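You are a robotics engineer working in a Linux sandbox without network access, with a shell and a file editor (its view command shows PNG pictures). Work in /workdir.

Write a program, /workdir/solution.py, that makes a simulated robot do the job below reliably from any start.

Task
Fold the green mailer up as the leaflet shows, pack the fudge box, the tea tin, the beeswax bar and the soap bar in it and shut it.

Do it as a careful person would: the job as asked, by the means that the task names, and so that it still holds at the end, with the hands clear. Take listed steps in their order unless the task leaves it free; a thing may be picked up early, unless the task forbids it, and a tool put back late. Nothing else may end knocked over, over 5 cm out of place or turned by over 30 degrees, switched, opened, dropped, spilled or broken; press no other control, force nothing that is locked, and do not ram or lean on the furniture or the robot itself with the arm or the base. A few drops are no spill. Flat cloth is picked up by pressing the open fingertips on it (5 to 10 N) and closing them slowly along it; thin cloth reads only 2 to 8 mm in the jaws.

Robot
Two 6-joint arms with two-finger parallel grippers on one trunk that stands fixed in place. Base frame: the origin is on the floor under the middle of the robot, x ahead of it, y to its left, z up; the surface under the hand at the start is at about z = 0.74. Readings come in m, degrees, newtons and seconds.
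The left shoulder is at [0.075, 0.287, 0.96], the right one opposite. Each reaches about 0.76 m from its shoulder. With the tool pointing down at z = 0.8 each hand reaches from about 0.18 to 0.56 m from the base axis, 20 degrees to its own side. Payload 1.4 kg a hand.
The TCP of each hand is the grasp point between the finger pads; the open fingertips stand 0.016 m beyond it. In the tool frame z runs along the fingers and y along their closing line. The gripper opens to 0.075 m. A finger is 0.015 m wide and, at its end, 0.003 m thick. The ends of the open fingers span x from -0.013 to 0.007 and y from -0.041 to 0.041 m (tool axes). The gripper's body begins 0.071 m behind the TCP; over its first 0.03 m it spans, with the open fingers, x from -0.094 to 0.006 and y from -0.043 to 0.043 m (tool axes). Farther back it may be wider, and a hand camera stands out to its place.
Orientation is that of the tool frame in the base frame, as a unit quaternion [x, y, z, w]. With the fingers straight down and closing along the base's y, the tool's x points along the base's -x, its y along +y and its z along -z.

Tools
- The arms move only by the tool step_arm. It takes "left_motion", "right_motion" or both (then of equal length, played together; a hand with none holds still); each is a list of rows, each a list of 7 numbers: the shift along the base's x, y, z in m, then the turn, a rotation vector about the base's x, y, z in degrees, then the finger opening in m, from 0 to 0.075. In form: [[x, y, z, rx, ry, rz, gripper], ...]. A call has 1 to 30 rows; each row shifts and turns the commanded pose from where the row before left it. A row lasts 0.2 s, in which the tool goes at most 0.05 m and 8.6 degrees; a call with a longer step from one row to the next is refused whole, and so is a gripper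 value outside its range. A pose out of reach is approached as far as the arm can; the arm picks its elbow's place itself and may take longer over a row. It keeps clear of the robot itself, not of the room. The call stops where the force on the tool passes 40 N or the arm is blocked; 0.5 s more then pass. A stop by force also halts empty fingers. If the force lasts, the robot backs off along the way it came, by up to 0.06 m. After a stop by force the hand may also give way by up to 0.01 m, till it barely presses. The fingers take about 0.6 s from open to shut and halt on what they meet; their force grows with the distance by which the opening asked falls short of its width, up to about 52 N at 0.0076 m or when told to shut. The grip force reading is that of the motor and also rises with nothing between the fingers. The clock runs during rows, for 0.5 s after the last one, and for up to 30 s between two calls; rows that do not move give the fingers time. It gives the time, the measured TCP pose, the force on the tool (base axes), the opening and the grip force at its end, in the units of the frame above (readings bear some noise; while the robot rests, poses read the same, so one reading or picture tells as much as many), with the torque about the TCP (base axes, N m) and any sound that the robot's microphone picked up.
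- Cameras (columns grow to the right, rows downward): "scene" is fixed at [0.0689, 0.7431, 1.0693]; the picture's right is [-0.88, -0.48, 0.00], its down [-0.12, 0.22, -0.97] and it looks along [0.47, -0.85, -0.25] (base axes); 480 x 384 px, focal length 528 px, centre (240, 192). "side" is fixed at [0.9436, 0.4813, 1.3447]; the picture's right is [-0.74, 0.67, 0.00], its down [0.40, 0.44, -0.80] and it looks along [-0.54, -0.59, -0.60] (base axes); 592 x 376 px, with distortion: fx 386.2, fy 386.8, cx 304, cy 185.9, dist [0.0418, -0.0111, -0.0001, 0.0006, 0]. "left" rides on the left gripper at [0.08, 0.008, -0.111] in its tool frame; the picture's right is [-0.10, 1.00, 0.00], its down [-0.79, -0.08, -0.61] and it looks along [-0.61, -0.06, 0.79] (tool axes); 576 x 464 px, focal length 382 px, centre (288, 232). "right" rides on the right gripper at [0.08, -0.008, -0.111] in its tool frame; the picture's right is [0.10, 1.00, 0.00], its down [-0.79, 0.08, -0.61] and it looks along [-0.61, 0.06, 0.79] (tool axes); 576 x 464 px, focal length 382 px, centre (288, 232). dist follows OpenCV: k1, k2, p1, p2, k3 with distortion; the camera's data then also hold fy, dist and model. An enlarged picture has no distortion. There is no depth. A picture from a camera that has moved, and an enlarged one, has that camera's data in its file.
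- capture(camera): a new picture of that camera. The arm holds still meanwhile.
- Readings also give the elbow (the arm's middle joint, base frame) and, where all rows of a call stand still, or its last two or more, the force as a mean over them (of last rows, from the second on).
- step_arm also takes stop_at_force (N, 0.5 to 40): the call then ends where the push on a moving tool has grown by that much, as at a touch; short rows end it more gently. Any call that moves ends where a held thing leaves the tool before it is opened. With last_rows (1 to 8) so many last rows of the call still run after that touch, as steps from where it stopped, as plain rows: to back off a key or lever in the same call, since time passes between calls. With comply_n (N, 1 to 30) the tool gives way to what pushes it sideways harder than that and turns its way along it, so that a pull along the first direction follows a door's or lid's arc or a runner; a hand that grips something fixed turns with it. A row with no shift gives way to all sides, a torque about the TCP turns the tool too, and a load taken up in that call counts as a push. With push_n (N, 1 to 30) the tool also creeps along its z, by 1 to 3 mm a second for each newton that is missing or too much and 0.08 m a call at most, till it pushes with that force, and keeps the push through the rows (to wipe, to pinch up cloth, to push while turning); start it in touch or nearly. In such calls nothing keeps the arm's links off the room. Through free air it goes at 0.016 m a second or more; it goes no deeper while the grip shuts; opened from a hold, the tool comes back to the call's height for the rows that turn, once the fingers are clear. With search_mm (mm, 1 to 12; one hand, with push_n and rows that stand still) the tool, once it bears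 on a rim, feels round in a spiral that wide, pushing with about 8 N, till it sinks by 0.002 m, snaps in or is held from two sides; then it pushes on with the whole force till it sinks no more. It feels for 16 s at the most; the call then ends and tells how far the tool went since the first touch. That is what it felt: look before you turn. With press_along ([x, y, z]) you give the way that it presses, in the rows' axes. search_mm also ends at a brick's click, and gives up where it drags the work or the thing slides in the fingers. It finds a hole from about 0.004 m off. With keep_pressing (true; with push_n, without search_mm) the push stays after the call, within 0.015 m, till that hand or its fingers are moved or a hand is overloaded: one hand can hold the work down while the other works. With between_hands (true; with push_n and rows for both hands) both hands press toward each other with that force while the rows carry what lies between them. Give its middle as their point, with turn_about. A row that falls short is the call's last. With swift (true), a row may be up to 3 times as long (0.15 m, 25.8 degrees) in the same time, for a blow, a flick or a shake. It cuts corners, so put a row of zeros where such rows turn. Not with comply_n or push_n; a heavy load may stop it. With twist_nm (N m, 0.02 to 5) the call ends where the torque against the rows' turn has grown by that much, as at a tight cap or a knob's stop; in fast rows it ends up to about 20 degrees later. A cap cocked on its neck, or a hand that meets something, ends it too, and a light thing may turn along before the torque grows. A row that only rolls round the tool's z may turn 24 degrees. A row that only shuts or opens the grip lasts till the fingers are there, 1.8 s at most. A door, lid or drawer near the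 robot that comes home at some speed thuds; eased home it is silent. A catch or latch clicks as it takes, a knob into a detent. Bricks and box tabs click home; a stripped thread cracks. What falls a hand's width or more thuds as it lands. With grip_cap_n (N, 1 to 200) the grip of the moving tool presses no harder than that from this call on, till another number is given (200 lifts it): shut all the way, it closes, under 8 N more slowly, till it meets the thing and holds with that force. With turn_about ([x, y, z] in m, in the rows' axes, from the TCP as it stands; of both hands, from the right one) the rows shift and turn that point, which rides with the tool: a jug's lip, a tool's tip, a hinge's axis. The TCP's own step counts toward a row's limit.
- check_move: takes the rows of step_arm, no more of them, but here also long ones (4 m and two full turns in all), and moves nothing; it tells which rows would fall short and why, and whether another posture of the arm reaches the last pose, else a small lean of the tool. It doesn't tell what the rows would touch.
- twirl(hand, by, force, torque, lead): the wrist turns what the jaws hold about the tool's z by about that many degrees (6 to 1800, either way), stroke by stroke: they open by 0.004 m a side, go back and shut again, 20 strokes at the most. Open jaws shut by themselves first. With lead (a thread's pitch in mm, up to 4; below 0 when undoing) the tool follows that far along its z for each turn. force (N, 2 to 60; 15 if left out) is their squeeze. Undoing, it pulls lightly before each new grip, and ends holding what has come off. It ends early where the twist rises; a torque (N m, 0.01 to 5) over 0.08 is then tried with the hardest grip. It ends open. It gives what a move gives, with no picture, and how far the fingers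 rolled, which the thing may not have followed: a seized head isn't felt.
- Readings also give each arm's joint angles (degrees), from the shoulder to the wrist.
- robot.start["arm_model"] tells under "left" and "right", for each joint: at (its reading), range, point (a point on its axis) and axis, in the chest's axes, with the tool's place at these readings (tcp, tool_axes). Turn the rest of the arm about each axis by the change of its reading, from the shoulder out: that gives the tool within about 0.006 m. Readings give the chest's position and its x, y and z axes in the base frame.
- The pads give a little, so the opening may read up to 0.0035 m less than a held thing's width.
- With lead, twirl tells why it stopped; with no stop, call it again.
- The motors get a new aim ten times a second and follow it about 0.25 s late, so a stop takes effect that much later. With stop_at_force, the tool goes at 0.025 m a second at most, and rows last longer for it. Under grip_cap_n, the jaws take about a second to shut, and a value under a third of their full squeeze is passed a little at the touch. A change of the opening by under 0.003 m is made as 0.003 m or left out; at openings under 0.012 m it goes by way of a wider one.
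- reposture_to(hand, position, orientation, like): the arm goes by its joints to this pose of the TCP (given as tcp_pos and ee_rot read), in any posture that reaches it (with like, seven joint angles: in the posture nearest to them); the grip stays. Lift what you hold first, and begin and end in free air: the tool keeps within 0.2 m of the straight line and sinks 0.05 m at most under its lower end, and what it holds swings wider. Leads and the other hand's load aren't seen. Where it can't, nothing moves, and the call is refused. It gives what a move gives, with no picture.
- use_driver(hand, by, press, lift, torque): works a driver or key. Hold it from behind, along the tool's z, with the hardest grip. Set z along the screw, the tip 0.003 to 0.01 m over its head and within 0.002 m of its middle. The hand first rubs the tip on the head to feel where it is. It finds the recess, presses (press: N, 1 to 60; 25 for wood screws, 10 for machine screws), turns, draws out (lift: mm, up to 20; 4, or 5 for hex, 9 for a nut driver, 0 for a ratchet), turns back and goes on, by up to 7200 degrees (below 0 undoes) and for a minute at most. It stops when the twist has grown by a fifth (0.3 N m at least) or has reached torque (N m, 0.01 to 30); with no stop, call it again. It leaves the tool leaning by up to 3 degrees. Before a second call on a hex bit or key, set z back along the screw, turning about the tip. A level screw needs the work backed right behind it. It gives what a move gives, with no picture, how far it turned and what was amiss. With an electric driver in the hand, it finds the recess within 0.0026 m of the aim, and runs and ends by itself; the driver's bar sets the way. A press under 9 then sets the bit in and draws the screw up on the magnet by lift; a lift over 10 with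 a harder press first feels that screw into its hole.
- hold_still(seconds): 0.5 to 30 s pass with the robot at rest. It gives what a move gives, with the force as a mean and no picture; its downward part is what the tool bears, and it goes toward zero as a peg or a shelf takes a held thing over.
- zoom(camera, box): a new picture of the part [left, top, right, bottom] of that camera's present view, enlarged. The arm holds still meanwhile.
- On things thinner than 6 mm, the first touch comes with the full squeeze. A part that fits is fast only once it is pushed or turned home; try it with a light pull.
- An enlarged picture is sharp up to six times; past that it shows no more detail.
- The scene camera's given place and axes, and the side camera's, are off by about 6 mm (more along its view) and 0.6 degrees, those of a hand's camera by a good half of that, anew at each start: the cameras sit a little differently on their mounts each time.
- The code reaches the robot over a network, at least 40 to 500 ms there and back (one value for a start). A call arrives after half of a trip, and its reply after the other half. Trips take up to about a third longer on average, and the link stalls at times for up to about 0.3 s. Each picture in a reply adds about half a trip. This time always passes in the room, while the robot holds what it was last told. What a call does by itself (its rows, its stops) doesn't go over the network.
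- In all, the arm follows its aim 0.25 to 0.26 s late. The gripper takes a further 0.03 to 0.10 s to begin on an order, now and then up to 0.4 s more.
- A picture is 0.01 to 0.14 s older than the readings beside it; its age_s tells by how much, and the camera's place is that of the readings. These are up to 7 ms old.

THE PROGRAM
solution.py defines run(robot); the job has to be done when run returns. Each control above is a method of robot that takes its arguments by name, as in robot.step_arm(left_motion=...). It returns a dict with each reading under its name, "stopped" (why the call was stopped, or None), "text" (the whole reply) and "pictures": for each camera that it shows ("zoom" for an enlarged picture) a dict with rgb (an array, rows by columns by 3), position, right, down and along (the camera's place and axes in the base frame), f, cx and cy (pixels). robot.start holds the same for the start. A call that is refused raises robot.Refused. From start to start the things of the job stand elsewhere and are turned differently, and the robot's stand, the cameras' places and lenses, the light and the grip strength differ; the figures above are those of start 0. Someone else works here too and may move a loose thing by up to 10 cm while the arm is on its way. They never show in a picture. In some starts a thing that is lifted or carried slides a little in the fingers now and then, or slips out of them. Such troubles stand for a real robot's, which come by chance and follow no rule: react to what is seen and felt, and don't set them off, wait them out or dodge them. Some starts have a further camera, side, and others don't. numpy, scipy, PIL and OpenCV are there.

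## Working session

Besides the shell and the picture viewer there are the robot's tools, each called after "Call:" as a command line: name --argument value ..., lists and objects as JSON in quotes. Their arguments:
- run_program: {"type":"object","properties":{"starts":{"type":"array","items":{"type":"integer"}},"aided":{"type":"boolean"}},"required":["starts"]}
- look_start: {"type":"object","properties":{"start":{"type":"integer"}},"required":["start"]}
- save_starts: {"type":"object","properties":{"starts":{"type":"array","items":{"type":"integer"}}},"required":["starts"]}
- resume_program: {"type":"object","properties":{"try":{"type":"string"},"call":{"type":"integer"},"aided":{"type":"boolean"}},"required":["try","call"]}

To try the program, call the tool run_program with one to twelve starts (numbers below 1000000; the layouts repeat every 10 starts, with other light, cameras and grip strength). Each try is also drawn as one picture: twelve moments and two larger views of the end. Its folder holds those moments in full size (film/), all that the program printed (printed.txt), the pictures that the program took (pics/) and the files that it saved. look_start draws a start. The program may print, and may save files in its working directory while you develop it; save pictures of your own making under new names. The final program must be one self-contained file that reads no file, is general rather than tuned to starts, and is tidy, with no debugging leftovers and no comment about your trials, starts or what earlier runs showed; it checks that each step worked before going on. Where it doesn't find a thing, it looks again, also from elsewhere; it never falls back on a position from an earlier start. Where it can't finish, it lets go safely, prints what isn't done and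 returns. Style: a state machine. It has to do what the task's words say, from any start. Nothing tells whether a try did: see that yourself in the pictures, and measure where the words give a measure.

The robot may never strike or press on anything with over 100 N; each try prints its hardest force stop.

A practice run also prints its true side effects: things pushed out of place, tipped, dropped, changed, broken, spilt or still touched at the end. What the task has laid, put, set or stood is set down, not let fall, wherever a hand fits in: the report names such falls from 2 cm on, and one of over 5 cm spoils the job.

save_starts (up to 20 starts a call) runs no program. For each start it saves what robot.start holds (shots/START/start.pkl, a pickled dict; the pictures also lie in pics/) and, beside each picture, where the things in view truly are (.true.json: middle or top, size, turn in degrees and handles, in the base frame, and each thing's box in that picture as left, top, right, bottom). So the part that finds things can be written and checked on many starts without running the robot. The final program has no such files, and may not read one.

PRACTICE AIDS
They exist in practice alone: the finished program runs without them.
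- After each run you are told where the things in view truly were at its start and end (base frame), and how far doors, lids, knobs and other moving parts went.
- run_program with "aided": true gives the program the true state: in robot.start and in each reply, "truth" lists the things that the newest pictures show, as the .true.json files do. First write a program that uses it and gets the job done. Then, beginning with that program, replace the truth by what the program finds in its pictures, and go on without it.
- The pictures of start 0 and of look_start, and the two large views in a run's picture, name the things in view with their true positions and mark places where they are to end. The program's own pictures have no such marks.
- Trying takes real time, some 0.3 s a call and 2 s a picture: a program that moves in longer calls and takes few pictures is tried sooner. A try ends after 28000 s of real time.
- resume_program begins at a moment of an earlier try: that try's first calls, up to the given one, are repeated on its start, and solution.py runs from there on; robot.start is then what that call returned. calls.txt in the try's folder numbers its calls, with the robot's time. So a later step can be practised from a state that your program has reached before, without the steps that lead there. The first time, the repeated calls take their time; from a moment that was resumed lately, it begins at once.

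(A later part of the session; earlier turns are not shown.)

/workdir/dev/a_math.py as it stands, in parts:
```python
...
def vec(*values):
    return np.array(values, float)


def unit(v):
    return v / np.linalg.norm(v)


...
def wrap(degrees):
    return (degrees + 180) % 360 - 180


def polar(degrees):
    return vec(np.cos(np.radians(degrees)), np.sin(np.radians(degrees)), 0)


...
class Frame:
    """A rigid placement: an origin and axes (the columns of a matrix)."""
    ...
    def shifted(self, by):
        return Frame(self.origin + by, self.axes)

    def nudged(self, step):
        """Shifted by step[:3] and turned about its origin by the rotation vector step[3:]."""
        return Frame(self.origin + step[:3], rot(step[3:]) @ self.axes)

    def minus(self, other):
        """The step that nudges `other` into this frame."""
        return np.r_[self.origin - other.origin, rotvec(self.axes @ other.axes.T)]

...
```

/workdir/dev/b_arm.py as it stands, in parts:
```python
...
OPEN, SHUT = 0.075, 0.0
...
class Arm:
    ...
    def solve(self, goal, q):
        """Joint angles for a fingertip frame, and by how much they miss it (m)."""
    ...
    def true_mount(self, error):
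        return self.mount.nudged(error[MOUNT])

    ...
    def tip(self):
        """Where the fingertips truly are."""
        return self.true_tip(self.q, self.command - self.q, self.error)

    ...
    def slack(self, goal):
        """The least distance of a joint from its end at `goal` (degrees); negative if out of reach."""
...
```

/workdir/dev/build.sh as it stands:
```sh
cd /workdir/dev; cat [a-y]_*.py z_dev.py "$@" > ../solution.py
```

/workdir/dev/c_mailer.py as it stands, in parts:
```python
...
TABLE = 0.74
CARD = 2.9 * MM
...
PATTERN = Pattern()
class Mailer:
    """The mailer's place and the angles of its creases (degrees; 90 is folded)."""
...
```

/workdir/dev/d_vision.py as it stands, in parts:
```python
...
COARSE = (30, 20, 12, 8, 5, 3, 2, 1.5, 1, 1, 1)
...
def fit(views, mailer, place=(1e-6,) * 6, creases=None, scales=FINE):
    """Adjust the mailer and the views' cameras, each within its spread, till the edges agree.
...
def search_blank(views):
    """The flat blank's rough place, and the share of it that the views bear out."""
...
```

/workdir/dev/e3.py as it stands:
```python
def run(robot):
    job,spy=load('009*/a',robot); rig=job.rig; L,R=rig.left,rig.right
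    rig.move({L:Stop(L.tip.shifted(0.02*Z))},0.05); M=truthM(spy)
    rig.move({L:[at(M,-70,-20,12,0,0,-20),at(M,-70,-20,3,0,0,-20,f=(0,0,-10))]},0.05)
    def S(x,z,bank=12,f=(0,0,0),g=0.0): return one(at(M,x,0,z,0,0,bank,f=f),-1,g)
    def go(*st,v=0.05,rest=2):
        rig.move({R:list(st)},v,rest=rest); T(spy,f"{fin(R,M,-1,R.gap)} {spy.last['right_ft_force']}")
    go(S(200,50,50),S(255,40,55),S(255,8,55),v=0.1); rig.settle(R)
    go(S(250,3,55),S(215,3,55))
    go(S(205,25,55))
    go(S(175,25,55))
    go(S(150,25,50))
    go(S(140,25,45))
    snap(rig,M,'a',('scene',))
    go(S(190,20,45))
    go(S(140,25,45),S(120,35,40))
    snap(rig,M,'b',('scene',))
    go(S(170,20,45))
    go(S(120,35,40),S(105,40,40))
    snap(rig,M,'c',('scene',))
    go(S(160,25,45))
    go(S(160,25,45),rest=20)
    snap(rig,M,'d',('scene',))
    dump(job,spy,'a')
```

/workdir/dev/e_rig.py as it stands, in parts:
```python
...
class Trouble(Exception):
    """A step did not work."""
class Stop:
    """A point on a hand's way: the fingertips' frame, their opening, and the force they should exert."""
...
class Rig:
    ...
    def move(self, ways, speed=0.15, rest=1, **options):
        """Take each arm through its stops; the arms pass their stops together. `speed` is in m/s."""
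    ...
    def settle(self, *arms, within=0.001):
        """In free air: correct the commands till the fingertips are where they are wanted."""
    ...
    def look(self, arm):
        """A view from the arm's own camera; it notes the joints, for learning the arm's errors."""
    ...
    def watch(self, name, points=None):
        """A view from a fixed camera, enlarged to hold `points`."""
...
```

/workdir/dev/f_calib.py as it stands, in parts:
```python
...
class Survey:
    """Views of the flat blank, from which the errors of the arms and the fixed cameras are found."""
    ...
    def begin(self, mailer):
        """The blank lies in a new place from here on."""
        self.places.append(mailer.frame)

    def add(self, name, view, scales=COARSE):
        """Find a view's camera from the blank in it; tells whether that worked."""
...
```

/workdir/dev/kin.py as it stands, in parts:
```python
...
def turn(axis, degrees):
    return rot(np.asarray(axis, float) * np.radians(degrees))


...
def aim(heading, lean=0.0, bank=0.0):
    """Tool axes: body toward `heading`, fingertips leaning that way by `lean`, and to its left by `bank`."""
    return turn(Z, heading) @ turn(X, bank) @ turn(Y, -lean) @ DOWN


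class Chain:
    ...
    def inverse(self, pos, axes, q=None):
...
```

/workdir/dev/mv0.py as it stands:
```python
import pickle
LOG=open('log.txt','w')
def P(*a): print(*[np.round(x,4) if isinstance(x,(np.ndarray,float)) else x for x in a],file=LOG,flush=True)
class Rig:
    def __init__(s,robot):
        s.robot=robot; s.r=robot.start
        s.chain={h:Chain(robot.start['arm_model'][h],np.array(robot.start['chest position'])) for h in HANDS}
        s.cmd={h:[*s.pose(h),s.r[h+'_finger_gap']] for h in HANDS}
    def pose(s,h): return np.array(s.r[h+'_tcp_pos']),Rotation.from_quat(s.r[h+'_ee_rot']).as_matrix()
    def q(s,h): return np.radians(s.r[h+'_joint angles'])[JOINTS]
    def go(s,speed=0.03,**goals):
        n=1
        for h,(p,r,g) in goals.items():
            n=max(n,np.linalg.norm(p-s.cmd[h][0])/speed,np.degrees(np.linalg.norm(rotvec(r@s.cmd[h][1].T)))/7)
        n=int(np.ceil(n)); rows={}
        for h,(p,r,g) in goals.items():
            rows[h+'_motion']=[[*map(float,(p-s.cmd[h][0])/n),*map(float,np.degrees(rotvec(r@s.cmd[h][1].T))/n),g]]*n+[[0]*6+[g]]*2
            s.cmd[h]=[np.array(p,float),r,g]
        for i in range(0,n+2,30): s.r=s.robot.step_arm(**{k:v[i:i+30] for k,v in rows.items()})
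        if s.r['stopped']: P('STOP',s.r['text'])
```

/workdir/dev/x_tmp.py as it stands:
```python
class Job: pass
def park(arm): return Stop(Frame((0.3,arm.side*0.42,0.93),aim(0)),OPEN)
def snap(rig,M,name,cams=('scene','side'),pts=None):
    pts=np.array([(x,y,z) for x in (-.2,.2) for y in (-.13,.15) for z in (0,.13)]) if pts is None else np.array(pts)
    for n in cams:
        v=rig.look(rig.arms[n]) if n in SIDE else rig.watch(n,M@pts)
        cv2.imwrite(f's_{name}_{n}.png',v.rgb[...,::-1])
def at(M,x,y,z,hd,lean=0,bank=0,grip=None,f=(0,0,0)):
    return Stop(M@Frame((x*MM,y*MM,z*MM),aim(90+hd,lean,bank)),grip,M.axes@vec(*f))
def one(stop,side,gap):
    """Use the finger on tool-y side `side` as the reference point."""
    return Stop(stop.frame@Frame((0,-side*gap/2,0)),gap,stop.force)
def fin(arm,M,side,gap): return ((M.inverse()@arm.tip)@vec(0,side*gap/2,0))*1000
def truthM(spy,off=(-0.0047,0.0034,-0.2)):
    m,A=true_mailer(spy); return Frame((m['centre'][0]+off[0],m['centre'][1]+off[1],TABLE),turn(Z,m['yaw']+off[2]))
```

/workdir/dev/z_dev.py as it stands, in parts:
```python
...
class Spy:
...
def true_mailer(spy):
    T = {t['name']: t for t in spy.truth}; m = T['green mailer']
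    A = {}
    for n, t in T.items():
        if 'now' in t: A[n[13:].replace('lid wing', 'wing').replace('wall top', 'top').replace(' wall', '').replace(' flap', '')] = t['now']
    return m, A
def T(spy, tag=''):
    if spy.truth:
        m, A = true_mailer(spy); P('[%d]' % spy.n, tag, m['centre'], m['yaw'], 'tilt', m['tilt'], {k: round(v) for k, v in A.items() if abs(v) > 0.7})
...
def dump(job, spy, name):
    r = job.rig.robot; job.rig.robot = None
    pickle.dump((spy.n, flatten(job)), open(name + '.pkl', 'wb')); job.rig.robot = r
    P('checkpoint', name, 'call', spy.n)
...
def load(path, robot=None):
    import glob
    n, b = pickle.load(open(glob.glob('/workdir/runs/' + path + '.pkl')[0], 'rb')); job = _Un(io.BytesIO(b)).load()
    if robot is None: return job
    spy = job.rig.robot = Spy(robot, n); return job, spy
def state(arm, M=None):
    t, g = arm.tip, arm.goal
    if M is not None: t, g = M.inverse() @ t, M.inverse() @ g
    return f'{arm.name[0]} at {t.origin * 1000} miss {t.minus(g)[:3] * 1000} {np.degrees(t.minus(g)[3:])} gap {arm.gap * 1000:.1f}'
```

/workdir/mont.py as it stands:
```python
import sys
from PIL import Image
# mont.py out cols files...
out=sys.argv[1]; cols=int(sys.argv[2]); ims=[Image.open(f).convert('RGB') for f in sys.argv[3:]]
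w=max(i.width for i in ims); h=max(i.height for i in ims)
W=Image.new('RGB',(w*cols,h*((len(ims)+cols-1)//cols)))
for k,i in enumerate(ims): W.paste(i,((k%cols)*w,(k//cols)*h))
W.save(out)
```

View /tmp/lay.png

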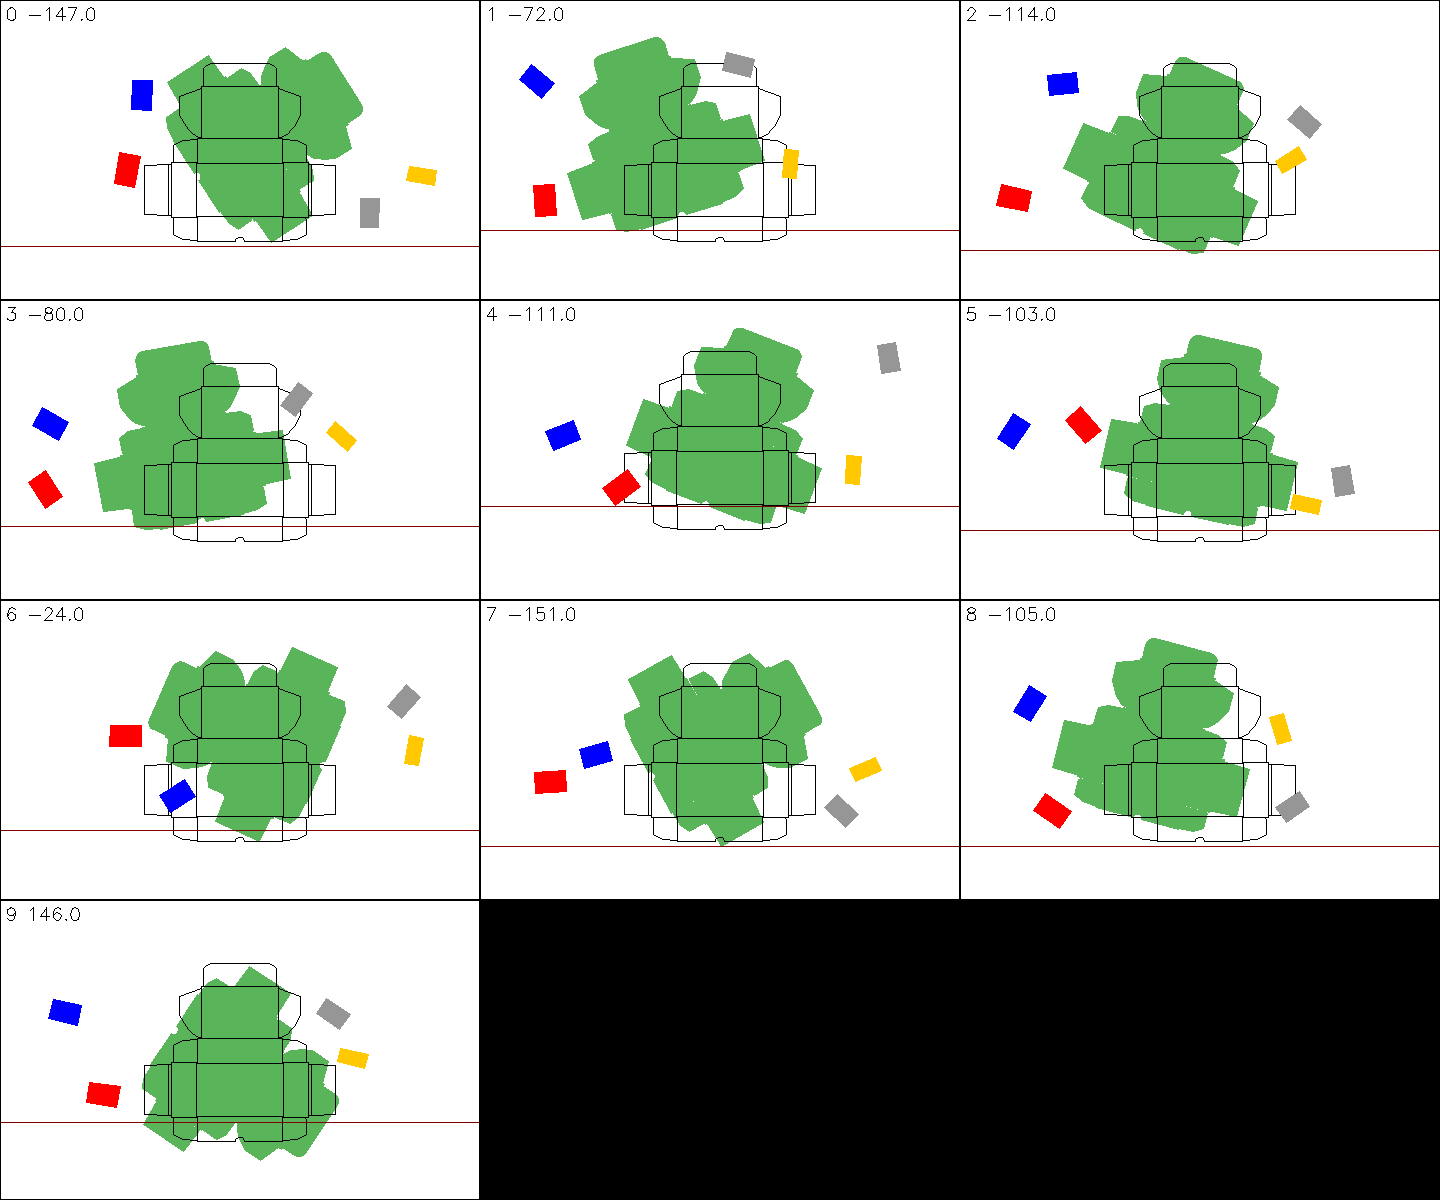

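```bash
cd /workdir/dev; mkdir -p old; mv kin.py flat.py mv0.py e1.py e3.py zz_layout.py old/; 
cat > g_place.py <<'E'


# ---------------------------------------------------------------- sliding the blank

def slide_way(frame, target):
    """Frames along which the blank slides to the target: first toward the robot, then round."""
    outline, turning = np.c_[PATTERN.edge, 0 * PATTERN.owner], wrap(target.yaw - frame.yaw)
    way = [frame]
    for yaw in frame.yaw + np.linspace(0, turning, int(abs(turning) / 12) + 2):
        nearest = (outline @ turn(Z, yaw).T)[:, 0].min()
        way.append(Frame((max(target.origin[0], 0.16 - nearest), *target.origin[1:]), turn(Z, yaw)))
    return way


def slide(rig, way):
    """Press the open fingertips on the floor panel and drag the blank along as much of the way as one arm can."""
    best = None
    for arm in rig.arms.values():
        for heading in range(0, 360, 30):
            hold = Frame((0, 0, CARD), aim(heading))
            slacks = np.minimum.accumulate([arm.slack(frame @ hold) for frame in way])
            count = (slacks > 3).sum()
            if count > 1 and (best is None or (count, slacks[count - 1]) > best[:2]):
                best = (count, slacks[count - 1], arm, hold)
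    if best is None:
        raise Trouble("the blank is out of reach")
    count, _, arm, hold = best
    start, press = way[0] @ hold, -8 * Z
    rig.move({arm: [Stop(start.shifted(0.08 * Z), OPEN), Stop(start.shifted(0.012 * Z))]})
    rig.settle(arm)
    rig.move({arm: Stop(start, force=press)}, 0.04)
    rig.move({arm: [Stop(frame @ hold, force=press) for frame in way[1:count]]}, 0.08)
    rig.move({arm: Stop(arm.tip.shifted(0.06 * Z))}, 0.1)
    return arm, Mailer(way[count - 1])
E
cat >> x_tmp.py <<'E'
def survey_frames(arm,mailer):
    s=arm.side; out=[]
    for hd,lean,bank,h,dx,dy in [(-45,-10,0,.18,0,0),(-90,0,15,.12,-.04,.08),(-125,10,-15,.08,0,-.04),(-70,25,-10,.1,.05,0),(-10,15,20,.08,-.04,-.06),(30,0,-15,.1,.02,.08),(0,-15,0,.07,-.05,.1),(-60,0,-25,.07,.06,.1)]:
        A=aim(s*hd,lean,s*bank); d=A@vec(-0.36,0,0.93); c=vec(*(mailer.frame.origin[:2]+[dx,s*dy]),TABLE)
        off=A@arm.mount.origin; eye=c+d*(h+off[2])/d[2]; f=Frame(eye-off,A)
        for k in range(12):
            if arm.slack(f)>4 and f.origin[0]<0.56: out.append(f); break
            f=f.shifted(0.015*unit((vec(0.3,s*0.15,0)-f.origin)*[1,1,0]))
    return out
E
cat > e4.py <<'E'
def run(robot):
    spy=Spy(robot); job=Job(); rig=job.rig=Rig(spy)
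    rig.move({a:park(a) for a in rig.arms.values()})
    views={n:rig.watch(n) for n in rig.fixed}
    m,score=search_blank(list(views.values())); T(spy)
    sv=job.survey=Survey(rig); sv.begin(m)
    pts=lambda m:m.frame@np.c_[PATTERN.edge,0*PATTERN.owner]
    for n in rig.fixed: sv.add(n,rig.watch(n,pts(m)))
    m=sv.solve()
    def survey(m,part):
        for arm in rig.arms.values():
            for f in survey_frames(arm,m)[part]:
                rig.move({arm:Stop(f)},0.2,rest=2); rig.settle(arm,within=0.002)
                v=rig.look(arm); f0=v.frame; ok=sv.add(arm.name,v); e=(v.frame@arm.true_mount(arm.error).inverse()).minus(f0@arm.true_mount(arm.error).inverse())
                P('    ',ok,'pred err',e[:3]*1000,np.degrees(e[3:])); m=sv.solve()
            rig.move({arm:park(arm)},0.2)
        P(m.frame.origin*1000,m.frame.yaw); T(spy); return m
    m=survey(m,slice(0,4))
    arm,m=slide(rig,slide_way(m.frame,Frame((0.36,-0.012,TABLE),turn(Z,-90)))); T(spy,'slid')
    rig.move({arm:park(arm)},0.2)
    vs=[rig.watch(n,pts(m)) for n in rig.fixed]
    m,sh,_=fit(vs,m,(.02,.02,1e-6,1e-6,1e-6,.2),scales=COARSE); P(m.frame.origin*1000,m.frame.yaw,sh)
    sv.begin(m)
    for n,v in zip(rig.fixed,vs): sv.add(n,v)
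    job.mailer=survey(m,slice(4,8))
    dump(job,spy,'cal')
E
sh build.sh e4.py
```

```text
(no output)
```

Call:
run_program --starts '[0]' --aided true

```text
start 0: the program ran to its end; ended at 129 s after 69 calls; force stops 0; side effects: none; picture: runs/011_start0/film.png
truly, at the start (base frame, m): green mailer middle [0.453, 0.0, 0.741], turned -147.0 degrees; fudge box middle [0.4, 0.282, 0.749], turned -10.0 degrees; green mailer inside top [0.455, -0.003, 0.743], turned -147.0 degrees; tea tin middle [0.587, 0.245, 0.749], turned 179.0 degrees; beeswax bar middle [0.386, -0.454, 0.748], turned -100.0 degrees; soap bar middle [0.293, -0.324, 0.749], turned 179.0 degrees; green mailer right back ear middle [0.393, -0.154, 0.741], turned to 0.0 degrees (shut 90.0, open 0.0); green mailer right lid wing middle [0.459, -0.23, 0.741], turned to 0.0 degrees (shut 90.0, open 0.0); green mailer right inner wall middle [0.278, -0.114, 0.741], turned to 0.0 degrees (shut 90.0, open 0.0); green mailer right wall top middle [0.306, -0.095, 0.741], turned to 0.0 degrees (shut 90.0, open 0.0); green mailer right front ear middle [0.287, 0.007, 0.741], turned to -0.0 degrees (shut 90.0, open 0.0); green mailer right outer wall middle [0.335, -0.076, 0.741], turned to 0.0 degrees (shut 90.0, open 0.0); green mailer front wall middle [0.399, 0.082, 0.741], turned to 0.0 degrees (shut 90.0, open 0.0); green mailer back wall middle [0.506, -0.082, 0.741], turned to -0.0 degrees (shut 90.0, open 0.0); green mailer lid middle [0.559, -0.162, 0.741], turned to 0.0 degrees (shut 90.0, open 0.0); green mailer tuck flap middle [0.61, -0.24, 0.741], turned to -0.0 degrees (shut 90.0, open 0.0)
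truly, at the end (base frame, m): green mailer middle [0.404, -0.016, 0.742], turned -143.0 degrees; fudge box middle [0.4, 0.282, 0.749], turned -10.0 degrees; green mailer inside top [0.406, -0.019, 0.743], turned -143.0 degrees; tea tin middle [0.587, 0.245, 0.749], turned 179.0 degrees; beeswax bar middle [0.386, -0.454, 0.748], turned -100.0 degrees; soap bar middle [0.293, -0.324, 0.749], turned 179.0 degrees; green mailer right lid wing middle [0.424, -0.245, 0.742], turned to 0.0 degrees (shut 90.0, open 0.0); green mailer right back ear middle [0.354, -0.174, 0.742], turned to 0.0 degrees (shut 90.0, open 0.0); green mailer right inner wall middle [0.236, -0.141, 0.742], turned to 0.0 degrees (shut 90.0, open 0.0); green mailer right wall top middle [0.264, -0.12, 0.742], turned to 0.0 degrees (shut 90.0, open 0.0); green mailer left front ear middle [0.454, 0.143, 0.742], turned to 0.0 degrees (shut 90.0, open 0.0); green mailer right outer wall middle [0.292, -0.099, 0.742], turned to 0.0 degrees (shut 90.0, open 0.0); green mailer tuck flap middle [0.576, -0.246, 0.742], turned to 0.0 degrees (shut 90.0, open 0.0); green mailer lid middle [0.52, -0.171, 0.741], turned to 0.0 degrees (shut 90.0, open 0.0); green mailer front wall middle [0.345, 0.063, 0.742], turned to 0.0 degrees (shut 90.0, open 0.0); green mailer back wall middle [0.463, -0.094, 0.742], turned to -0.0 degrees (shut 90.0, open 0.0)
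truly, parts that move: green mailer right back ear turns from 90 (shut) to 0 (open) degrees: 0 at the start, 0 to 0 on the way, 0 at the end; green mailer right lid wing turns from 90 (shut) to 0 (open) degrees: 0 at the start, 0 to 0 on the way, 0 at the end; green mailer right inner wall turns from 90 (shut) to 0 (open) degrees: 0 at the start, 0 to 0 on the way, 0 at the end; green mailer right wall top turns from 90 (shut) to 0 (open) degrees: 0 at the start, 0 to 0 on the way, 0 at the end; green mailer right front ear turns from 90 (shut) to 0 (open) degrees: -0 at the start, -0 to -0 on the way, 0 at the end; green mailer right outer wall turns from 90 (shut) to 0 (open) degrees: 0 at the start, 0 to 0 on the way, 0 at the end; green mailer front wall turns from 90 (shut) to 0 (open) degrees: 0 at the start, 0 to 0 on the way, 0 at the end; green mailer back wall turns from 90 (shut) to 0 (open) degrees: -0 at the start, -0 to -0 on the way, -0 at the end
```

```bash
cd /workdir/runs; cat 011*/log.txt
```

```text
[3]  [0.453, 0.0, 0.741] -147.0 tilt 0 {}
     True pred err [ 4.2  6.7 -1.3] [ 1.6 -1.4 -2.8]
     True pred err [2.9 7.4 1.8] [ 1.7 -0.8 -1.4]
     True pred err [ 2.3 -0.5  1.4] [ 0.8 -1.2 -1.1]
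     True pred err [-0.3  0.3 -0.4] [ 0.1 -0.  -0.1]
     True pred err [ 9.5 -0.6 -5.4] [-0.4  1.6  2.6]
     True pred err [ 1.1 -4.8 -4.4] [-0.5  0.7  1.5]
     True pred err [ 0.4 -1.2  0.5] [ 0.6 -0.5  0.1]
     True pred err [-3.2  0.1 -1.4] [-0.1 -0.  -0.1]
[453.1   4.7 740. ] -146.79
[28]  [0.453, 0.0, 0.741] -147.0 tilt 0 {}
[36] slid [0.404, -0.016, 0.742] -143.0 tilt 0 {}
[359.3  -7.7 740. ] -84.23 [np.float64(0.052820230004011495), np.float64(0.030015651254127463)]
     False pred err [-20.3   8.2  10.1] [-1.6 -0.3 -1.9]
     False pred err [-11.6  -3.9   1.2] [ 4.5  0.4 -2.1]
     False pred err [-8.6  4.5  1.9] [ 1.2  0.2 -3.3]
     False pred err [-13.7  -8.5  -8.9] [ 2.1 -3.9 -1.6]
     False pred err [ 2.9  2.7 -9.5] [ 2.3 -1.5 -1.9]
     False pred err [ -8.3 -10.5  14.5] [ 1.1 -0.3 -2.9]
     False pred err [-8.6 -2.  23.1] [ 0.7  0.6 -1.2]
     False pred err [11.3  0.9 10.4] [ 1.2 -2.3 -0.3]
[359.3  -7.7 740. ] -84.23
[69]  [0.404, -0.016, 0.742] -143.0 tilt 0 {}
checkpoint cal call 69
```

View /workdir/runs/011_start0/film.png

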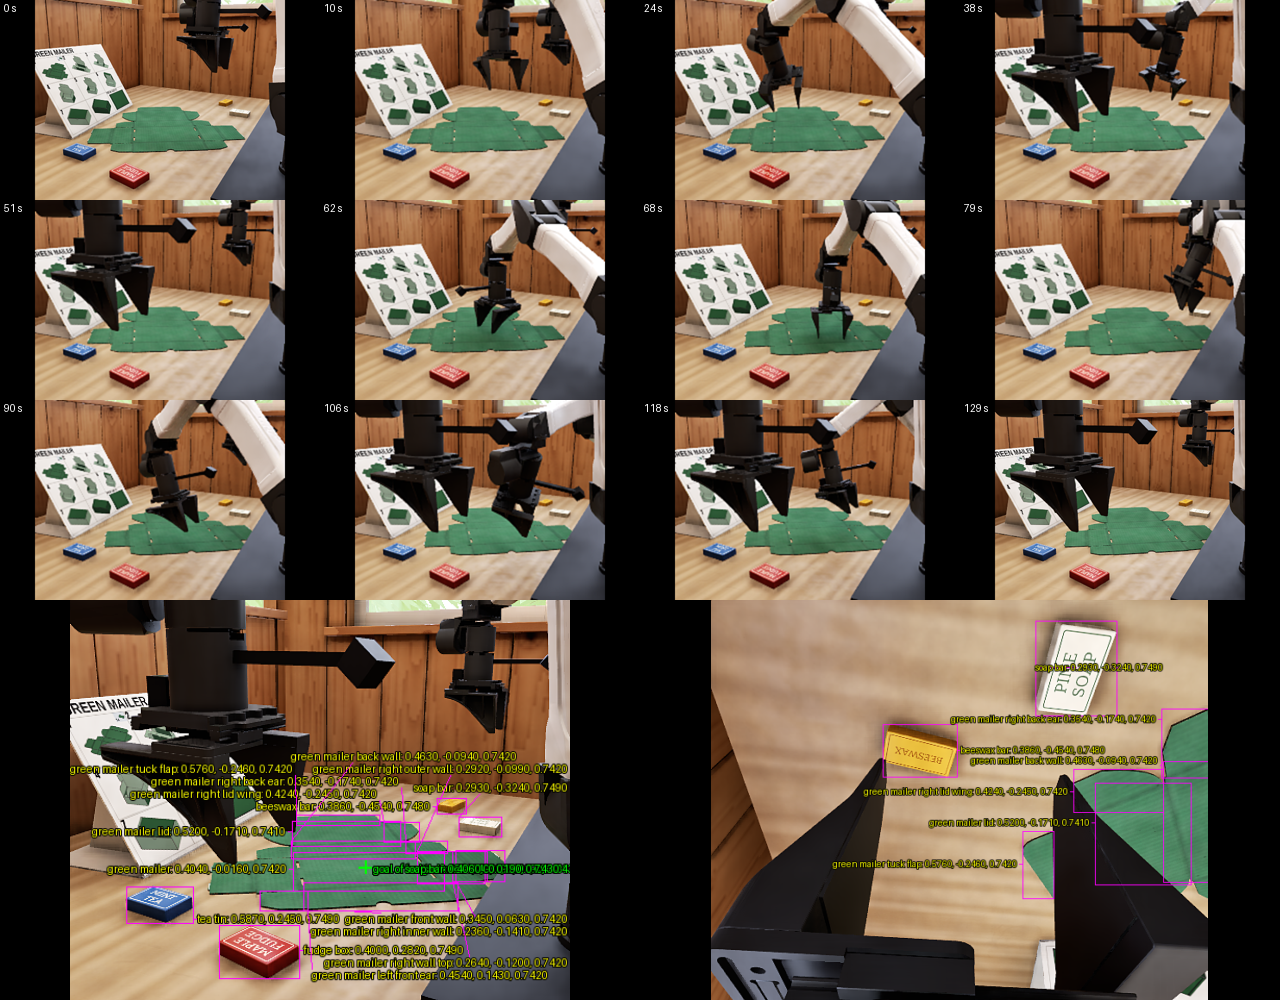

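```bash
cd /workdir/runs; sed -n 26,40p 011*/calls.txt | cut -c1-200; ls 011*/pics | head -20
```

```text
26 47.1 s step_arm
27 47.4 s capture
28 51.0 s step_arm
29 56.5 s step_arm
30 57.8 s step_arm
31 59.1 s step_arm
32 60.3 s step_arm
33 61.6 s step_arm
34 63.4 s step_arm
35 68.2 s step_arm
36 70.1 s step_arm
37 73.5 s step_arm
38 73.8 s zoom
39 74.3 s zoom
40 78.7 s step_arm
000_left.json
000_left.png
000_right.json
000_right.png
000_scene.json
000_scene.png
000_side.json
000_side.png
002_zoom.json
002_zoom.png
003_zoom.json
003_zoom.png
004_zoom.json
004_zoom.png
006_zoom.json
006_zoom.png
010_left.json
010_left.png
012_left.json
012_left.png
```

```bash
cd /workdir/dev; cat > e5.py <<'E'
def run(robot):
    job,spy=load('011*/cal',robot); rig=job.rig; L,R=rig.left,rig.right
    M=truthM(spy,(0,0.0047,0.2))
    def log(a,tag=''): T(spy,f"{tag} {state(a)} yaw {a.tip.yaw:.0f} F {spy.last[a.name+'_ft_force']} {spy.last[a.name+'_torque']}")
    f=Frame((*M.origin[:2],TABLE+CARD),aim(-30))
    rig.move({L:[Stop(f.shifted(0.08*Z)),Stop(f.shifted(0.012*Z))]},0.2); rig.settle(L); log(L)
    for N in (0,4,8,15):
        rig.move({L:Stop(f,force=-N*Z)},0.04); log(L,N)
    snap(rig,Frame(f.origin),'a',('scene','left'),[(x,y,z) for x in (-.05,.05) for y in (-.05,.05) for z in (0,.03)])
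    for N in (15,8,4):
        for k in range(2):
            f=f.shifted(-0.015*X*(1 if N!=8 else -1)); rig.move({L:Stop(f,force=-N*Z)},0.04); log(L,N)
        for k in range(2):
            f=f.nudged(vec(0,0,0,0,0,0.17)); rig.move({L:Stop(f,force=-N*Z)},0.04); log(L,N)
E
sh build.sh e5.py
```

```text
(no output)
```

Call:
resume_program --try "011_start0" --call 69 --aided true

```text
start 0: the program ran to its end; ended at 167 s after 23 calls; force stops 0; side effects: gift mailer is still touched; picture: runs/012_start0/film.png
truly, at the start (base frame, m): green mailer middle [0.453, 0.0, 0.741], turned -147.0 degrees; fudge box middle [0.4, 0.282, 0.749], turned -10.0 degrees; green mailer inside top [0.455, -0.003, 0.743], turned -147.0 degrees; tea tin middle [0.587, 0.245, 0.749], turned 179.0 degrees; beeswax bar middle [0.386, -0.454, 0.748], turned -100.0 degrees; soap bar middle [0.293, -0.324, 0.749], turned 179.0 degrees; green mailer right back ear middle [0.393, -0.154, 0.741], turned to 0.0 degrees (shut 90.0, open 0.0); green mailer right lid wing middle [0.459, -0.23, 0.741], turned to 0.0 degrees (shut 90.0, open 0.0); green mailer right inner wall middle [0.278, -0.114, 0.741], turned to 0.0 degrees (shut 90.0, open 0.0); green mailer right wall top middle [0.306, -0.095, 0.741], turned to 0.0 degrees (shut 90.0, open 0.0); green mailer right front ear middle [0.287, 0.007, 0.741], turned to -0.0 degrees (shut 90.0, open 0.0); green mailer right outer wall middle [0.335, -0.076, 0.741], turned to 0.0 degrees (shut 90.0, open 0.0); green mailer front wall middle [0.399, 0.082, 0.741], turned to 0.0 degrees (shut 90.0, open 0.0); green mailer back wall middle [0.506, -0.082, 0.741], turned to -0.0 degrees (shut 90.0, open 0.0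); green mailer lid middle [0.559, -0.162, 0.741], turned to 0.0 degrees (shut 90.0, open 0.0); green mailer tuck flap middle [0.61, -0.24, 0.741], turned to -0.0 degrees (shut 90.0, open 0.0)
truly, at the end (base frame, m): green mailer middle [0.404, -0.016, 0.741], turned -143.0 degrees; fudge box middle [0.4, 0.282, 0.749], turned -10.0 degrees; green mailer inside top [0.407, -0.019, 0.743], turned -143.0 degrees; tea tin middle [0.587, 0.245, 0.749], turned 179.0 degrees; beeswax bar middle [0.386, -0.454, 0.748], turned -100.0 degrees; soap bar middle [0.293, -0.324, 0.749], turned 179.0 degrees; green mailer front wall middle [0.346, 0.063, 0.742], turned to 0.0 degrees (shut 90.0, open 0.0); green mailer right outer wall middle [0.292, -0.099, 0.742], turned to 0.0 degrees (shut 90.0, open 0.0); green mailer back wall middle [0.463, -0.094, 0.742], turned to 0.0 degrees (shut 90.0, open 0.0); green mailer right front ear middle [0.238, -0.019, 0.742], turned to 0.0 degrees (shut 90.0, open 0.0); green mailer right wall top middle [0.264, -0.12, 0.742], turned to -0.0 degrees (shut 90.0, open 0.0); green mailer right back ear middle [0.354, -0.174, 0.742], turned to 0.0 degrees (shut 90.0, open 0.0); green mailer left outer wall middle [0.516, 0.068, 0.742], turned to 0.0 degrees (shut 90.0, open 0.0); green mailer left front ear middle [0.454, 0.143, 0.742], turned to 0.0 degrees (shut 90.0, open 0.0); green mailer right inner wall middle [0.237, -0.141, 0.742], turned to -0.0 degrees (shut 90.0, open 0.0); green mailer left back ear middle [0.57, -0.013, 0.742], turned to 0.0 degrees (shut 90.0, open 0.0)
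truly, parts that move: green mailer right back ear turns from 90 (shut) to 0 (open) degrees: 0 at the start, 0 to 0 on the way, 0 at the end; green mailer right lid wing turns from 90 (shut) to 0 (open) degrees: 0 at the start, 0 to 0 on the way, 0 at the end; green mailer right inner wall turns from 90 (shut) to 0 (open) degrees: 0 at the start, 0 to 0 on the way, -0 at the end; green mailer right wall top turns from 90 (shut) to 0 (open) degrees: 0 at the start, 0 to 0 on the way, -0 at the end; green mailer right front ear turns from 90 (shut) to 0 (open) degrees: -0 at the start, -0 to -0 on the way, 0 at the end; green mailer right outer wall turns from 90 (shut) to 0 (open) degrees: 0 at the start, 0 to 0 on the way, 0 at the end; green mailer front wall turns from 90 (shut) to 0 (open) degrees: 0 at the start, 0 to 0 on the way, 0 at the end; green mailer back wall turns from 90 (shut) to 0 (open) degrees: -0 at the start, -0 to -0 on the way, 0 at the end
```

```bash
cd /workdir/runs; cat 012*/log.txt; python3 ../mont.py /tmp/m.png 2 012*/s_*.png
```

```text
[74]  l at [403.9 -10.9 755.6] miss [-0.1  0.4  0.7] [ 0.1 -0.1  0.2] gap 75.0 yaw 150 F [3.3, -3.5, -0.4] [0.01, -0.02, -0.03] [0.404, -0.016, 0.742] -143.0 tilt 0 {}
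[75] 0 l at [402.3 -11.2 745.7] miss [-1.7  0.1  2.8] [ 0.1 -0.   0.1] gap 75.0 yaw 150 F [-3.8, 4.1, 1.9] [0.08, 0.02, -0.04] [0.404, -0.016, 0.742] -143.0 tilt 0 {}
[76] 4 l at [402.3 -10.8 743. ] miss [-1.7  0.5  0.1] [0.1 0.1 0.3] gap 75.0 yaw 150 F [4.4, -4.0, 7.8] [0.13, -0.03, -0.04] [0.404, -0.016, 0.741] -143.0 tilt 0 {}
[77] 8 l at [402.2 -10.4 742.2] miss [-1.8  0.9 -0.7] [0.2 0.1 0.3] gap 75.0 yaw 150 F [0.3, 0.5, 9.8] [0.02, -0.06, -0.03] [0.404, -0.016, 0.741] -143.0 tilt 0 {}
[78] 15 l at [401.9 -10.5 740.9] miss [-2.2  0.8 -2. ] [0.2 0.1 0.1] gap 75.0 yaw 150 F [2.0, -1.3, 17.9] [0.03, 0.02, -0.11] [0.404, -0.016, 0.741] -143.0 tilt 0 {}
[81] 15 l at [401.3 -10.7 742.4] miss [12.3  0.6 -0.5] [-1.  -2.   0.1] gap 75.0 yaw 150 F [5.7, -1.4, 11.9] [-0.06, 0.17, -0.1] [0.404, -0.016, 0.741] -143.0 tilt 0 {}
[82] 15 l at [400.  -11.3 742.7] miss [26.   0.1 -0.2] [-1.8 -4.2  0.8] gap 74.5 yaw 151 F [6.8, -0.5, 11.8] [-0.35, 0.26, -0.03] [0.404, -0.016, 0.741] -143.0 tilt 0 {}
[83] 15 l at [394.8  -7.5 743.1] miss [20.8  3.8  0.2] [-0.5 -3.9  0.2] gap 74.5 yaw 160 F [4.5, 0.7, 12.4] [-0.48, 0.1, -0.08] [0.404, -0.016, 0.741] -143.0 tilt 0 {}
[84] 15 l at [389.   -5.1 742.4] miss [15.   6.2 -0.4] [ 0.1 -2.5 -0.1] gap 74.8 yaw 169 F [3.7, 0.9, 12.8] [-0.45, 0.06, -0.08] [0.404, -0.016, 0.741] -143.0 tilt 0 {}
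[85] 8 l at [389.6  -4.7 742.5] miss [ 0.6  6.6 -0.4] [0.5 0.1 0. ] gap 75.0 yaw 170 F [-4.1, 4.4, 9.2] [-0.23, -0.03, -0.01] [0.404, -0.016, 0.741] -143.0 tilt 0 {}
[86] 8 l at [392.2  -3.6 742.8] miss [-11.8   7.7  -0.1] [ 1.5  2.4 -0.6] gap 75.0 yaw 169 F [-6.4, 5.2, 10.2] [-0.29, -0.09, -0.02] [0.404, -0.016, 0.741] -143.0 tilt 0 {}
[87] 8 l at [387.2  -4.1 743.4] miss [-16.8   7.3   0.5] [ 1.3  3.3 -1.5] gap 75.0 yaw 178 F [1.8, -3.2, 6.8] [-0.26, -0.05, -0.14] [0.404, -0.016, 0.741] -143.0 tilt 0 {}
[88] 8 l at [382.1  -5.4 743.7] miss [-22.    5.9   0.8] [ 1.   4.4 -1.7] gap 75.0 yaw -173 F [1.3, -2.8, 7.3] [-0.18, -0.09, -0.2] [0.404, -0.016, 0.741] -143.0 tilt 0 {}
[89] 4 l at [379.2  -7.5 744.1] miss [-9.8  3.8  1.2] [-0.2  2.7 -0.5] gap 75.0 yaw -172 F [5.0, -2.2, 2.7] [-0.18, 0.04, -0.07] [0.404, -0.016, 0.741] -143.0 tilt 0 {}
[90] 4 l at [377.5  -8.2 743.6] miss [3.5 3.1 0.7] [-0.2 -0.4  0.1] gap 75.0 yaw -171 F [5.8, -2.0, 2.9] [-0.08, 0.02, -0.04] [0.404, -0.016, 0.741] -143.0 tilt 0 {}
[91] 4 l at [373.   -8.8 743.8] miss [-1.1  2.5  0.9] [ 0.   0.1 -0.3] gap 75.0 yaw -162 F [4.3, -3.1, 1.9] [-0.04, -0.07, -0.08] [0.404, -0.016, 0.741] -143.0 tilt 0 {}
[92] 4 l at [368.7 -11.3 743.6] miss [-5.3  0.   0.7] [-0.3  0.8 -0.7] gap 75.0 yaw -152 F [2.0, -2.2, 2.2] [-0.05, -0.08, -0.09] [0.404, -0.016, 0.741] -143.0 tilt 0 {}
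```

View /tmp/m.png

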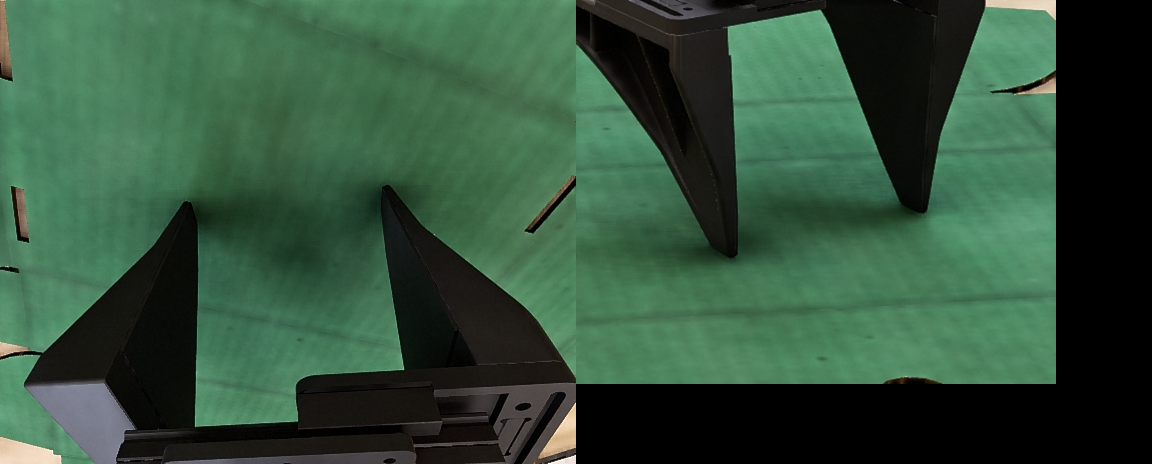

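```bash
cd /workdir/dev; cat > e5.py <<'E'
def run(robot):
    job,spy=load('011*/cal',robot); rig=job.rig; L,R=rig.left,rig.right
    def pos(): m=true_mailer(spy)[0]; return vec(*m['centre'][:2],m['yaw']/1000)*1000
    c=vec(0.40,0.02,TABLE+CARD); N=6
    rig.move({L:[Stop(Frame(c+0.08*Z,aim(-40)))]},0.2)
    for lean,bank,g in ((-12,0,.075),(-4,0,.075),(0,0,.075),(4,0,.075),(12,0,.075),(30,0,.075),(0,0,0),(0,15,0),(0,40,0)):
        f=Frame(c+0.006*abs(np.sin(np.radians(lean)))*Z,aim(-40,lean,bank))
        rig.move({L:[Stop(f.shifted(0.012*Z),g)]},0.15); rig.settle(L,within=0.002)
        rig.move({L:Stop(f,force=-N*Z)},0.05); out=''
        for d in (polar(-40),polar(50),-polar(-40),-polar(50)):
            p0,t0=pos(),L.tip.origin; f=f.shifted(0.03*d)
            rig.move({L:Stop(f,force=-N*Z+d*3)},0.06); out+=f" | tip {(L.tip.origin-t0)@d*1000:.0f} blank {(pos()-p0)[:2]@d[:2]:.0f} lag {(f.origin-L.tip.origin)@d*1000:.0f}"
        P(lean,bank,g,out)
        rig.move({L:Stop(L.tip.shifted(0.012*Z))},0.1)
E
sh build.sh e5.py
```

```text
(no output)
```

Call:
resume_program --try "011_start0" --call 69 --aided true

```text
start 0: the program crashed; ended at 132 s after 1 calls; force stops 0; side effects: none; picture: runs/013_start0/film.png
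truly, at the start (base frame, m): green mailer middle [0.453, 0.0, 0.741], turned -147.0 degrees; fudge box middle [0.4, 0.282, 0.749], turned -10.0 degrees; green mailer inside top [0.455, -0.003, 0.743], turned -147.0 degrees; tea tin middle [0.587, 0.245, 0.749], turned 179.0 degrees; beeswax bar middle [0.386, -0.454, 0.748], turned -100.0 degrees; soap bar middle [0.293, -0.324, 0.749], turned 179.0 degrees; green mailer right back ear middle [0.393, -0.154, 0.741], turned to 0.0 degrees (shut 90.0, open 0.0); green mailer right lid wing middle [0.459, -0.23, 0.741], turned to 0.0 degrees (shut 90.0, open 0.0); green mailer right inner wall middle [0.278, -0.114, 0.741], turned to 0.0 degrees (shut 90.0, open 0.0); green mailer right wall top middle [0.306, -0.095, 0.741], turned to 0.0 degrees (shut 90.0, open 0.0); green mailer right front ear middle [0.287, 0.007, 0.741], turned to -0.0 degrees (shut 90.0, open 0.0); green mailer right outer wall middle [0.335, -0.076, 0.741], turned to 0.0 degrees (shut 90.0, open 0.0); green mailer front wall middle [0.399, 0.082, 0.741], turned to 0.0 degrees (shut 90.0, open 0.0); green mailer back wall middle [0.506, -0.082, 0.741], turned to -0.0 degrees (shut 90.0, open 0.0); green mailer lid middle [0.559, -0.162, 0.741], turned to 0.0 degrees (shut 90.0, open 0.0); green mailer tuck flap middle [0.61, -0.24, 0.741], turned to -0.0 degrees (shut 90.0, open 0.0)
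truly, at the end (base frame, m): green mailer middle [0.404, -0.016, 0.742], turned -143.0 degrees; fudge box middle [0.4, 0.282, 0.749], turned -10.0 degrees; green mailer inside top [0.406, -0.019, 0.743], turned -143.0 degrees; tea tin middle [0.587, 0.245, 0.749], turned 179.0 degrees; beeswax bar middle [0.386, -0.454, 0.748], turned -100.0 degrees; soap bar middle [0.293, -0.324, 0.749], turned 179.0 degrees; green mailer front wall middle [0.345, 0.063, 0.742], turned to 0.0 degrees (shut 90.0, open 0.0); green mailer back wall middle [0.463, -0.094, 0.742], turned to -0.0 degrees (shut 90.0, open 0.0); green mailer left outer wall middle [0.516, 0.068, 0.742], turned to 0.0 degrees (shut 90.0, open 0.0); green mailer left front ear middle [0.454, 0.143, 0.742], turned to 0.0 degrees (shut 90.0, open 0.0); green mailer right outer wall middle [0.292, -0.099, 0.742], turned to 0.0 degrees (shut 90.0, open 0.0); green mailer left wall top middle [0.544, 0.089, 0.742], turned to -0.0 degrees (shut 90.0, open 0.0); green mailer right front ear middle [0.238, -0.019, 0.742], turned to 0.0 degrees (shut 90.0, open 0.0); green mailer left back ear middle [0.57, -0.012, 0.742], turned to 0.0 degrees (shut 90.0, open 0.0); green mailer right wall top middle [0.264, -0.12, 0.742], turned to 0.0 degrees (shut 90.0, open 0.0); green mailer right back ear middle [0.354, -0.174, 0.742], turned to 0.0 degrees (shut 90.0, open 0.0)
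truly, parts that move: green mailer right back ear turns from 90 (shut) to 0 (open) degrees: 0 at the start, 0 to 0 on the way, 0 at the end; green mailer right lid wing turns from 90 (shut) to 0 (open) degrees: 0 at the start, 0 to 0 on the way, 0 at the end; green mailer right inner wall turns from 90 (shut) to 0 (open) degrees: 0 at the start, 0 to 0 on the way, 0 at the end; green mailer right wall top turns from 90 (shut) to 0 (open) degrees: 0 at the start, 0 to 0 on the way, 0 at the end; green mailer right front ear turns from 90 (shut) to 0 (open) degrees: -0 at the start, -0 to -0 on the way, 0 at the end; green mailer right outer wall turns from 90 (shut) to 0 (open) degrees: 0 at the start, 0 to 0 on the way, 0 at the end; green mailer front wall turns from 90 (shut) to 0 (open) degrees: 0 at the start, 0 to 0 on the way, 0 at the end; green mailer back wall turns from 90 (shut) to 0 (open) degrees: -0 at the start, -0 to -0 on the way, -0 at the end
Traceback (most recent call last):
  File "solution.py", line 845, in run
    rig.move({L:[Stop(f.shifted(0.012*Z),g)]},0.15); rig.settle(L,within=0.002)
    ~~~~~~~~^^^^^^^^^^^^^^^^^^^^^^^^^^^^^^^^^^^^^^^
  File "solution.py", line 589, in move
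    raise Trouble(f"the {arm.name} hand cannot reach {stop.frame.origin.round(3)}")
<run_path>.Trouble: the left hand cannot reach [0.4 0.  0.8]
```

```bash
cd /workdir/runs; cat 013*/log.txt
```

```text
(no output)
```

```bash
cd /workdir/dev; sed -i 's/c=vec(0.40,0.02/c=vec(0.35,0.03/' e5.py; sh build.sh e5.py
```

```text
(no output)
```

Call:
resume_program --try "011_start0" --call 69 --aided true

```text
start 0: the program ran to its end; ended at 236 s after 67 calls; force stops 0; side effects: none; picture: runs/014_start0/film.png
truly, at the start (base frame, m): green mailer middle [0.453, 0.0, 0.741], turned -147.0 degrees; fudge box middle [0.4, 0.282, 0.749], turned -10.0 degrees; green mailer inside top [0.455, -0.003, 0.743], turned -147.0 degrees; tea tin middle [0.587, 0.245, 0.749], turned 179.0 degrees; beeswax bar middle [0.386, -0.454, 0.748], turned -100.0 degrees; soap bar middle [0.293, -0.324, 0.749], turned 179.0 degrees; green mailer right back ear middle [0.393, -0.154, 0.741], turned to 0.0 degrees (shut 90.0, open 0.0); green mailer right lid wing middle [0.459, -0.23, 0.741], turned to 0.0 degrees (shut 90.0, open 0.0); green mailer right inner wall middle [0.278, -0.114, 0.741], turned to 0.0 degrees (shut 90.0, open 0.0); green mailer right wall top middle [0.306, -0.095, 0.741], turned to 0.0 degrees (shut 90.0, open 0.0); green mailer right front ear middle [0.287, 0.007, 0.741], turned to -0.0 degrees (shut 90.0, open 0.0); green mailer right outer wall middle [0.335, -0.076, 0.741], turned to 0.0 degrees (shut 90.0, open 0.0); green mailer front wall middle [0.399, 0.082, 0.741], turned to 0.0 degrees (shut 90.0, open 0.0); green mailer back wall middle [0.506, -0.082, 0.741], turned to -0.0 degrees (shut 90.0, open 0.0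); green mailer lid middle [0.559, -0.162, 0.741], turned to 0.0 degrees (shut 90.0, open 0.0); green mailer tuck flap middle [0.61, -0.24, 0.741], turned to -0.0 degrees (shut 90.0, open 0.0)
truly, at the end (base frame, m): green mailer middle [0.422, -0.012, 0.741], turned -137.0 degrees; fudge box middle [0.4, 0.282, 0.749], turned -10.0 degrees; green mailer inside top [0.425, -0.015, 0.743], turned -137.0 degrees; tea tin middle [0.587, 0.245, 0.749], turned 179.0 degrees; beeswax bar middle [0.386, -0.454, 0.748], turned -100.0 degrees; soap bar middle [0.293, -0.324, 0.749], turned 179.0 degrees; green mailer front wall middle [0.355, 0.059, 0.742], turned to 0.0 degrees (shut 90.0, open 0.0); green mailer right front ear middle [0.258, -0.034, 0.742], turned to 0.0 degrees (shut 90.0, open 0.0); green mailer right outer wall middle [0.32, -0.108, 0.742], turned to 0.0 degrees (shut 90.0, open 0.0); green mailer right wall top middle [0.295, -0.132, 0.742], turned to -0.0 degrees (shut 90.0, open 0.0); green mailer left front ear middle [0.454, 0.151, 0.742], turned to 0.1 degrees (shut 90.0, open 0.0); green mailer back wall middle [0.489, -0.084, 0.742], turned to 0.0 degrees (shut 90.0, open 0.0); green mailer left outer wall middle [0.524, 0.084, 0.742], turned to 0.0 degrees (shut 90.0, open 0.0); green mailer right inner wall middle [0.27, -0.155, 0.742], turned to 0.0 degrees (shut 90.0, open 0.0); green mailer right back ear middle [0.39, -0.175, 0.742], turned to 0.0 degrees (shut 90.0, open 0.0); green mailer left wall top middle [0.55, 0.108, 0.742], turned to 0.0 degrees (shut 90.0, open 0.0)
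truly, parts that move: green mailer right back ear turns from 90 (shut) to 0 (open) degrees: 0 at the start, 0 to 0 on the way, 0 at the end; green mailer right lid wing turns from 90 (shut) to 0 (open) degrees: 0 at the start, 0 to 0 on the way, 0 at the end; green mailer right inner wall turns from 90 (shut) to 0 (open) degrees: 0 at the start, 0 to 0 on the way, 0 at the end; green mailer right wall top turns from 90 (shut) to 0 (open) degrees: 0 at the start, 0 to 0 on the way, -0 at the end; green mailer right front ear turns from 90 (shut) to 0 (open) degrees: -0 at the start, -0 to -0 on the way, 0 at the end; green mailer right outer wall turns from 90 (shut) to 0 (open) degrees: 0 at the start, 0 to 0.1 on the way, 0 at the end; green mailer front wall turns from 90 (shut) to 0 (open) degrees: 0 at the start, 0 to 0 on the way, 0 at the end; green mailer back wall turns from 90 (shut) to 0 (open) degrees: -0 at the start, -0 to -0 on the way, 0 at the end
```

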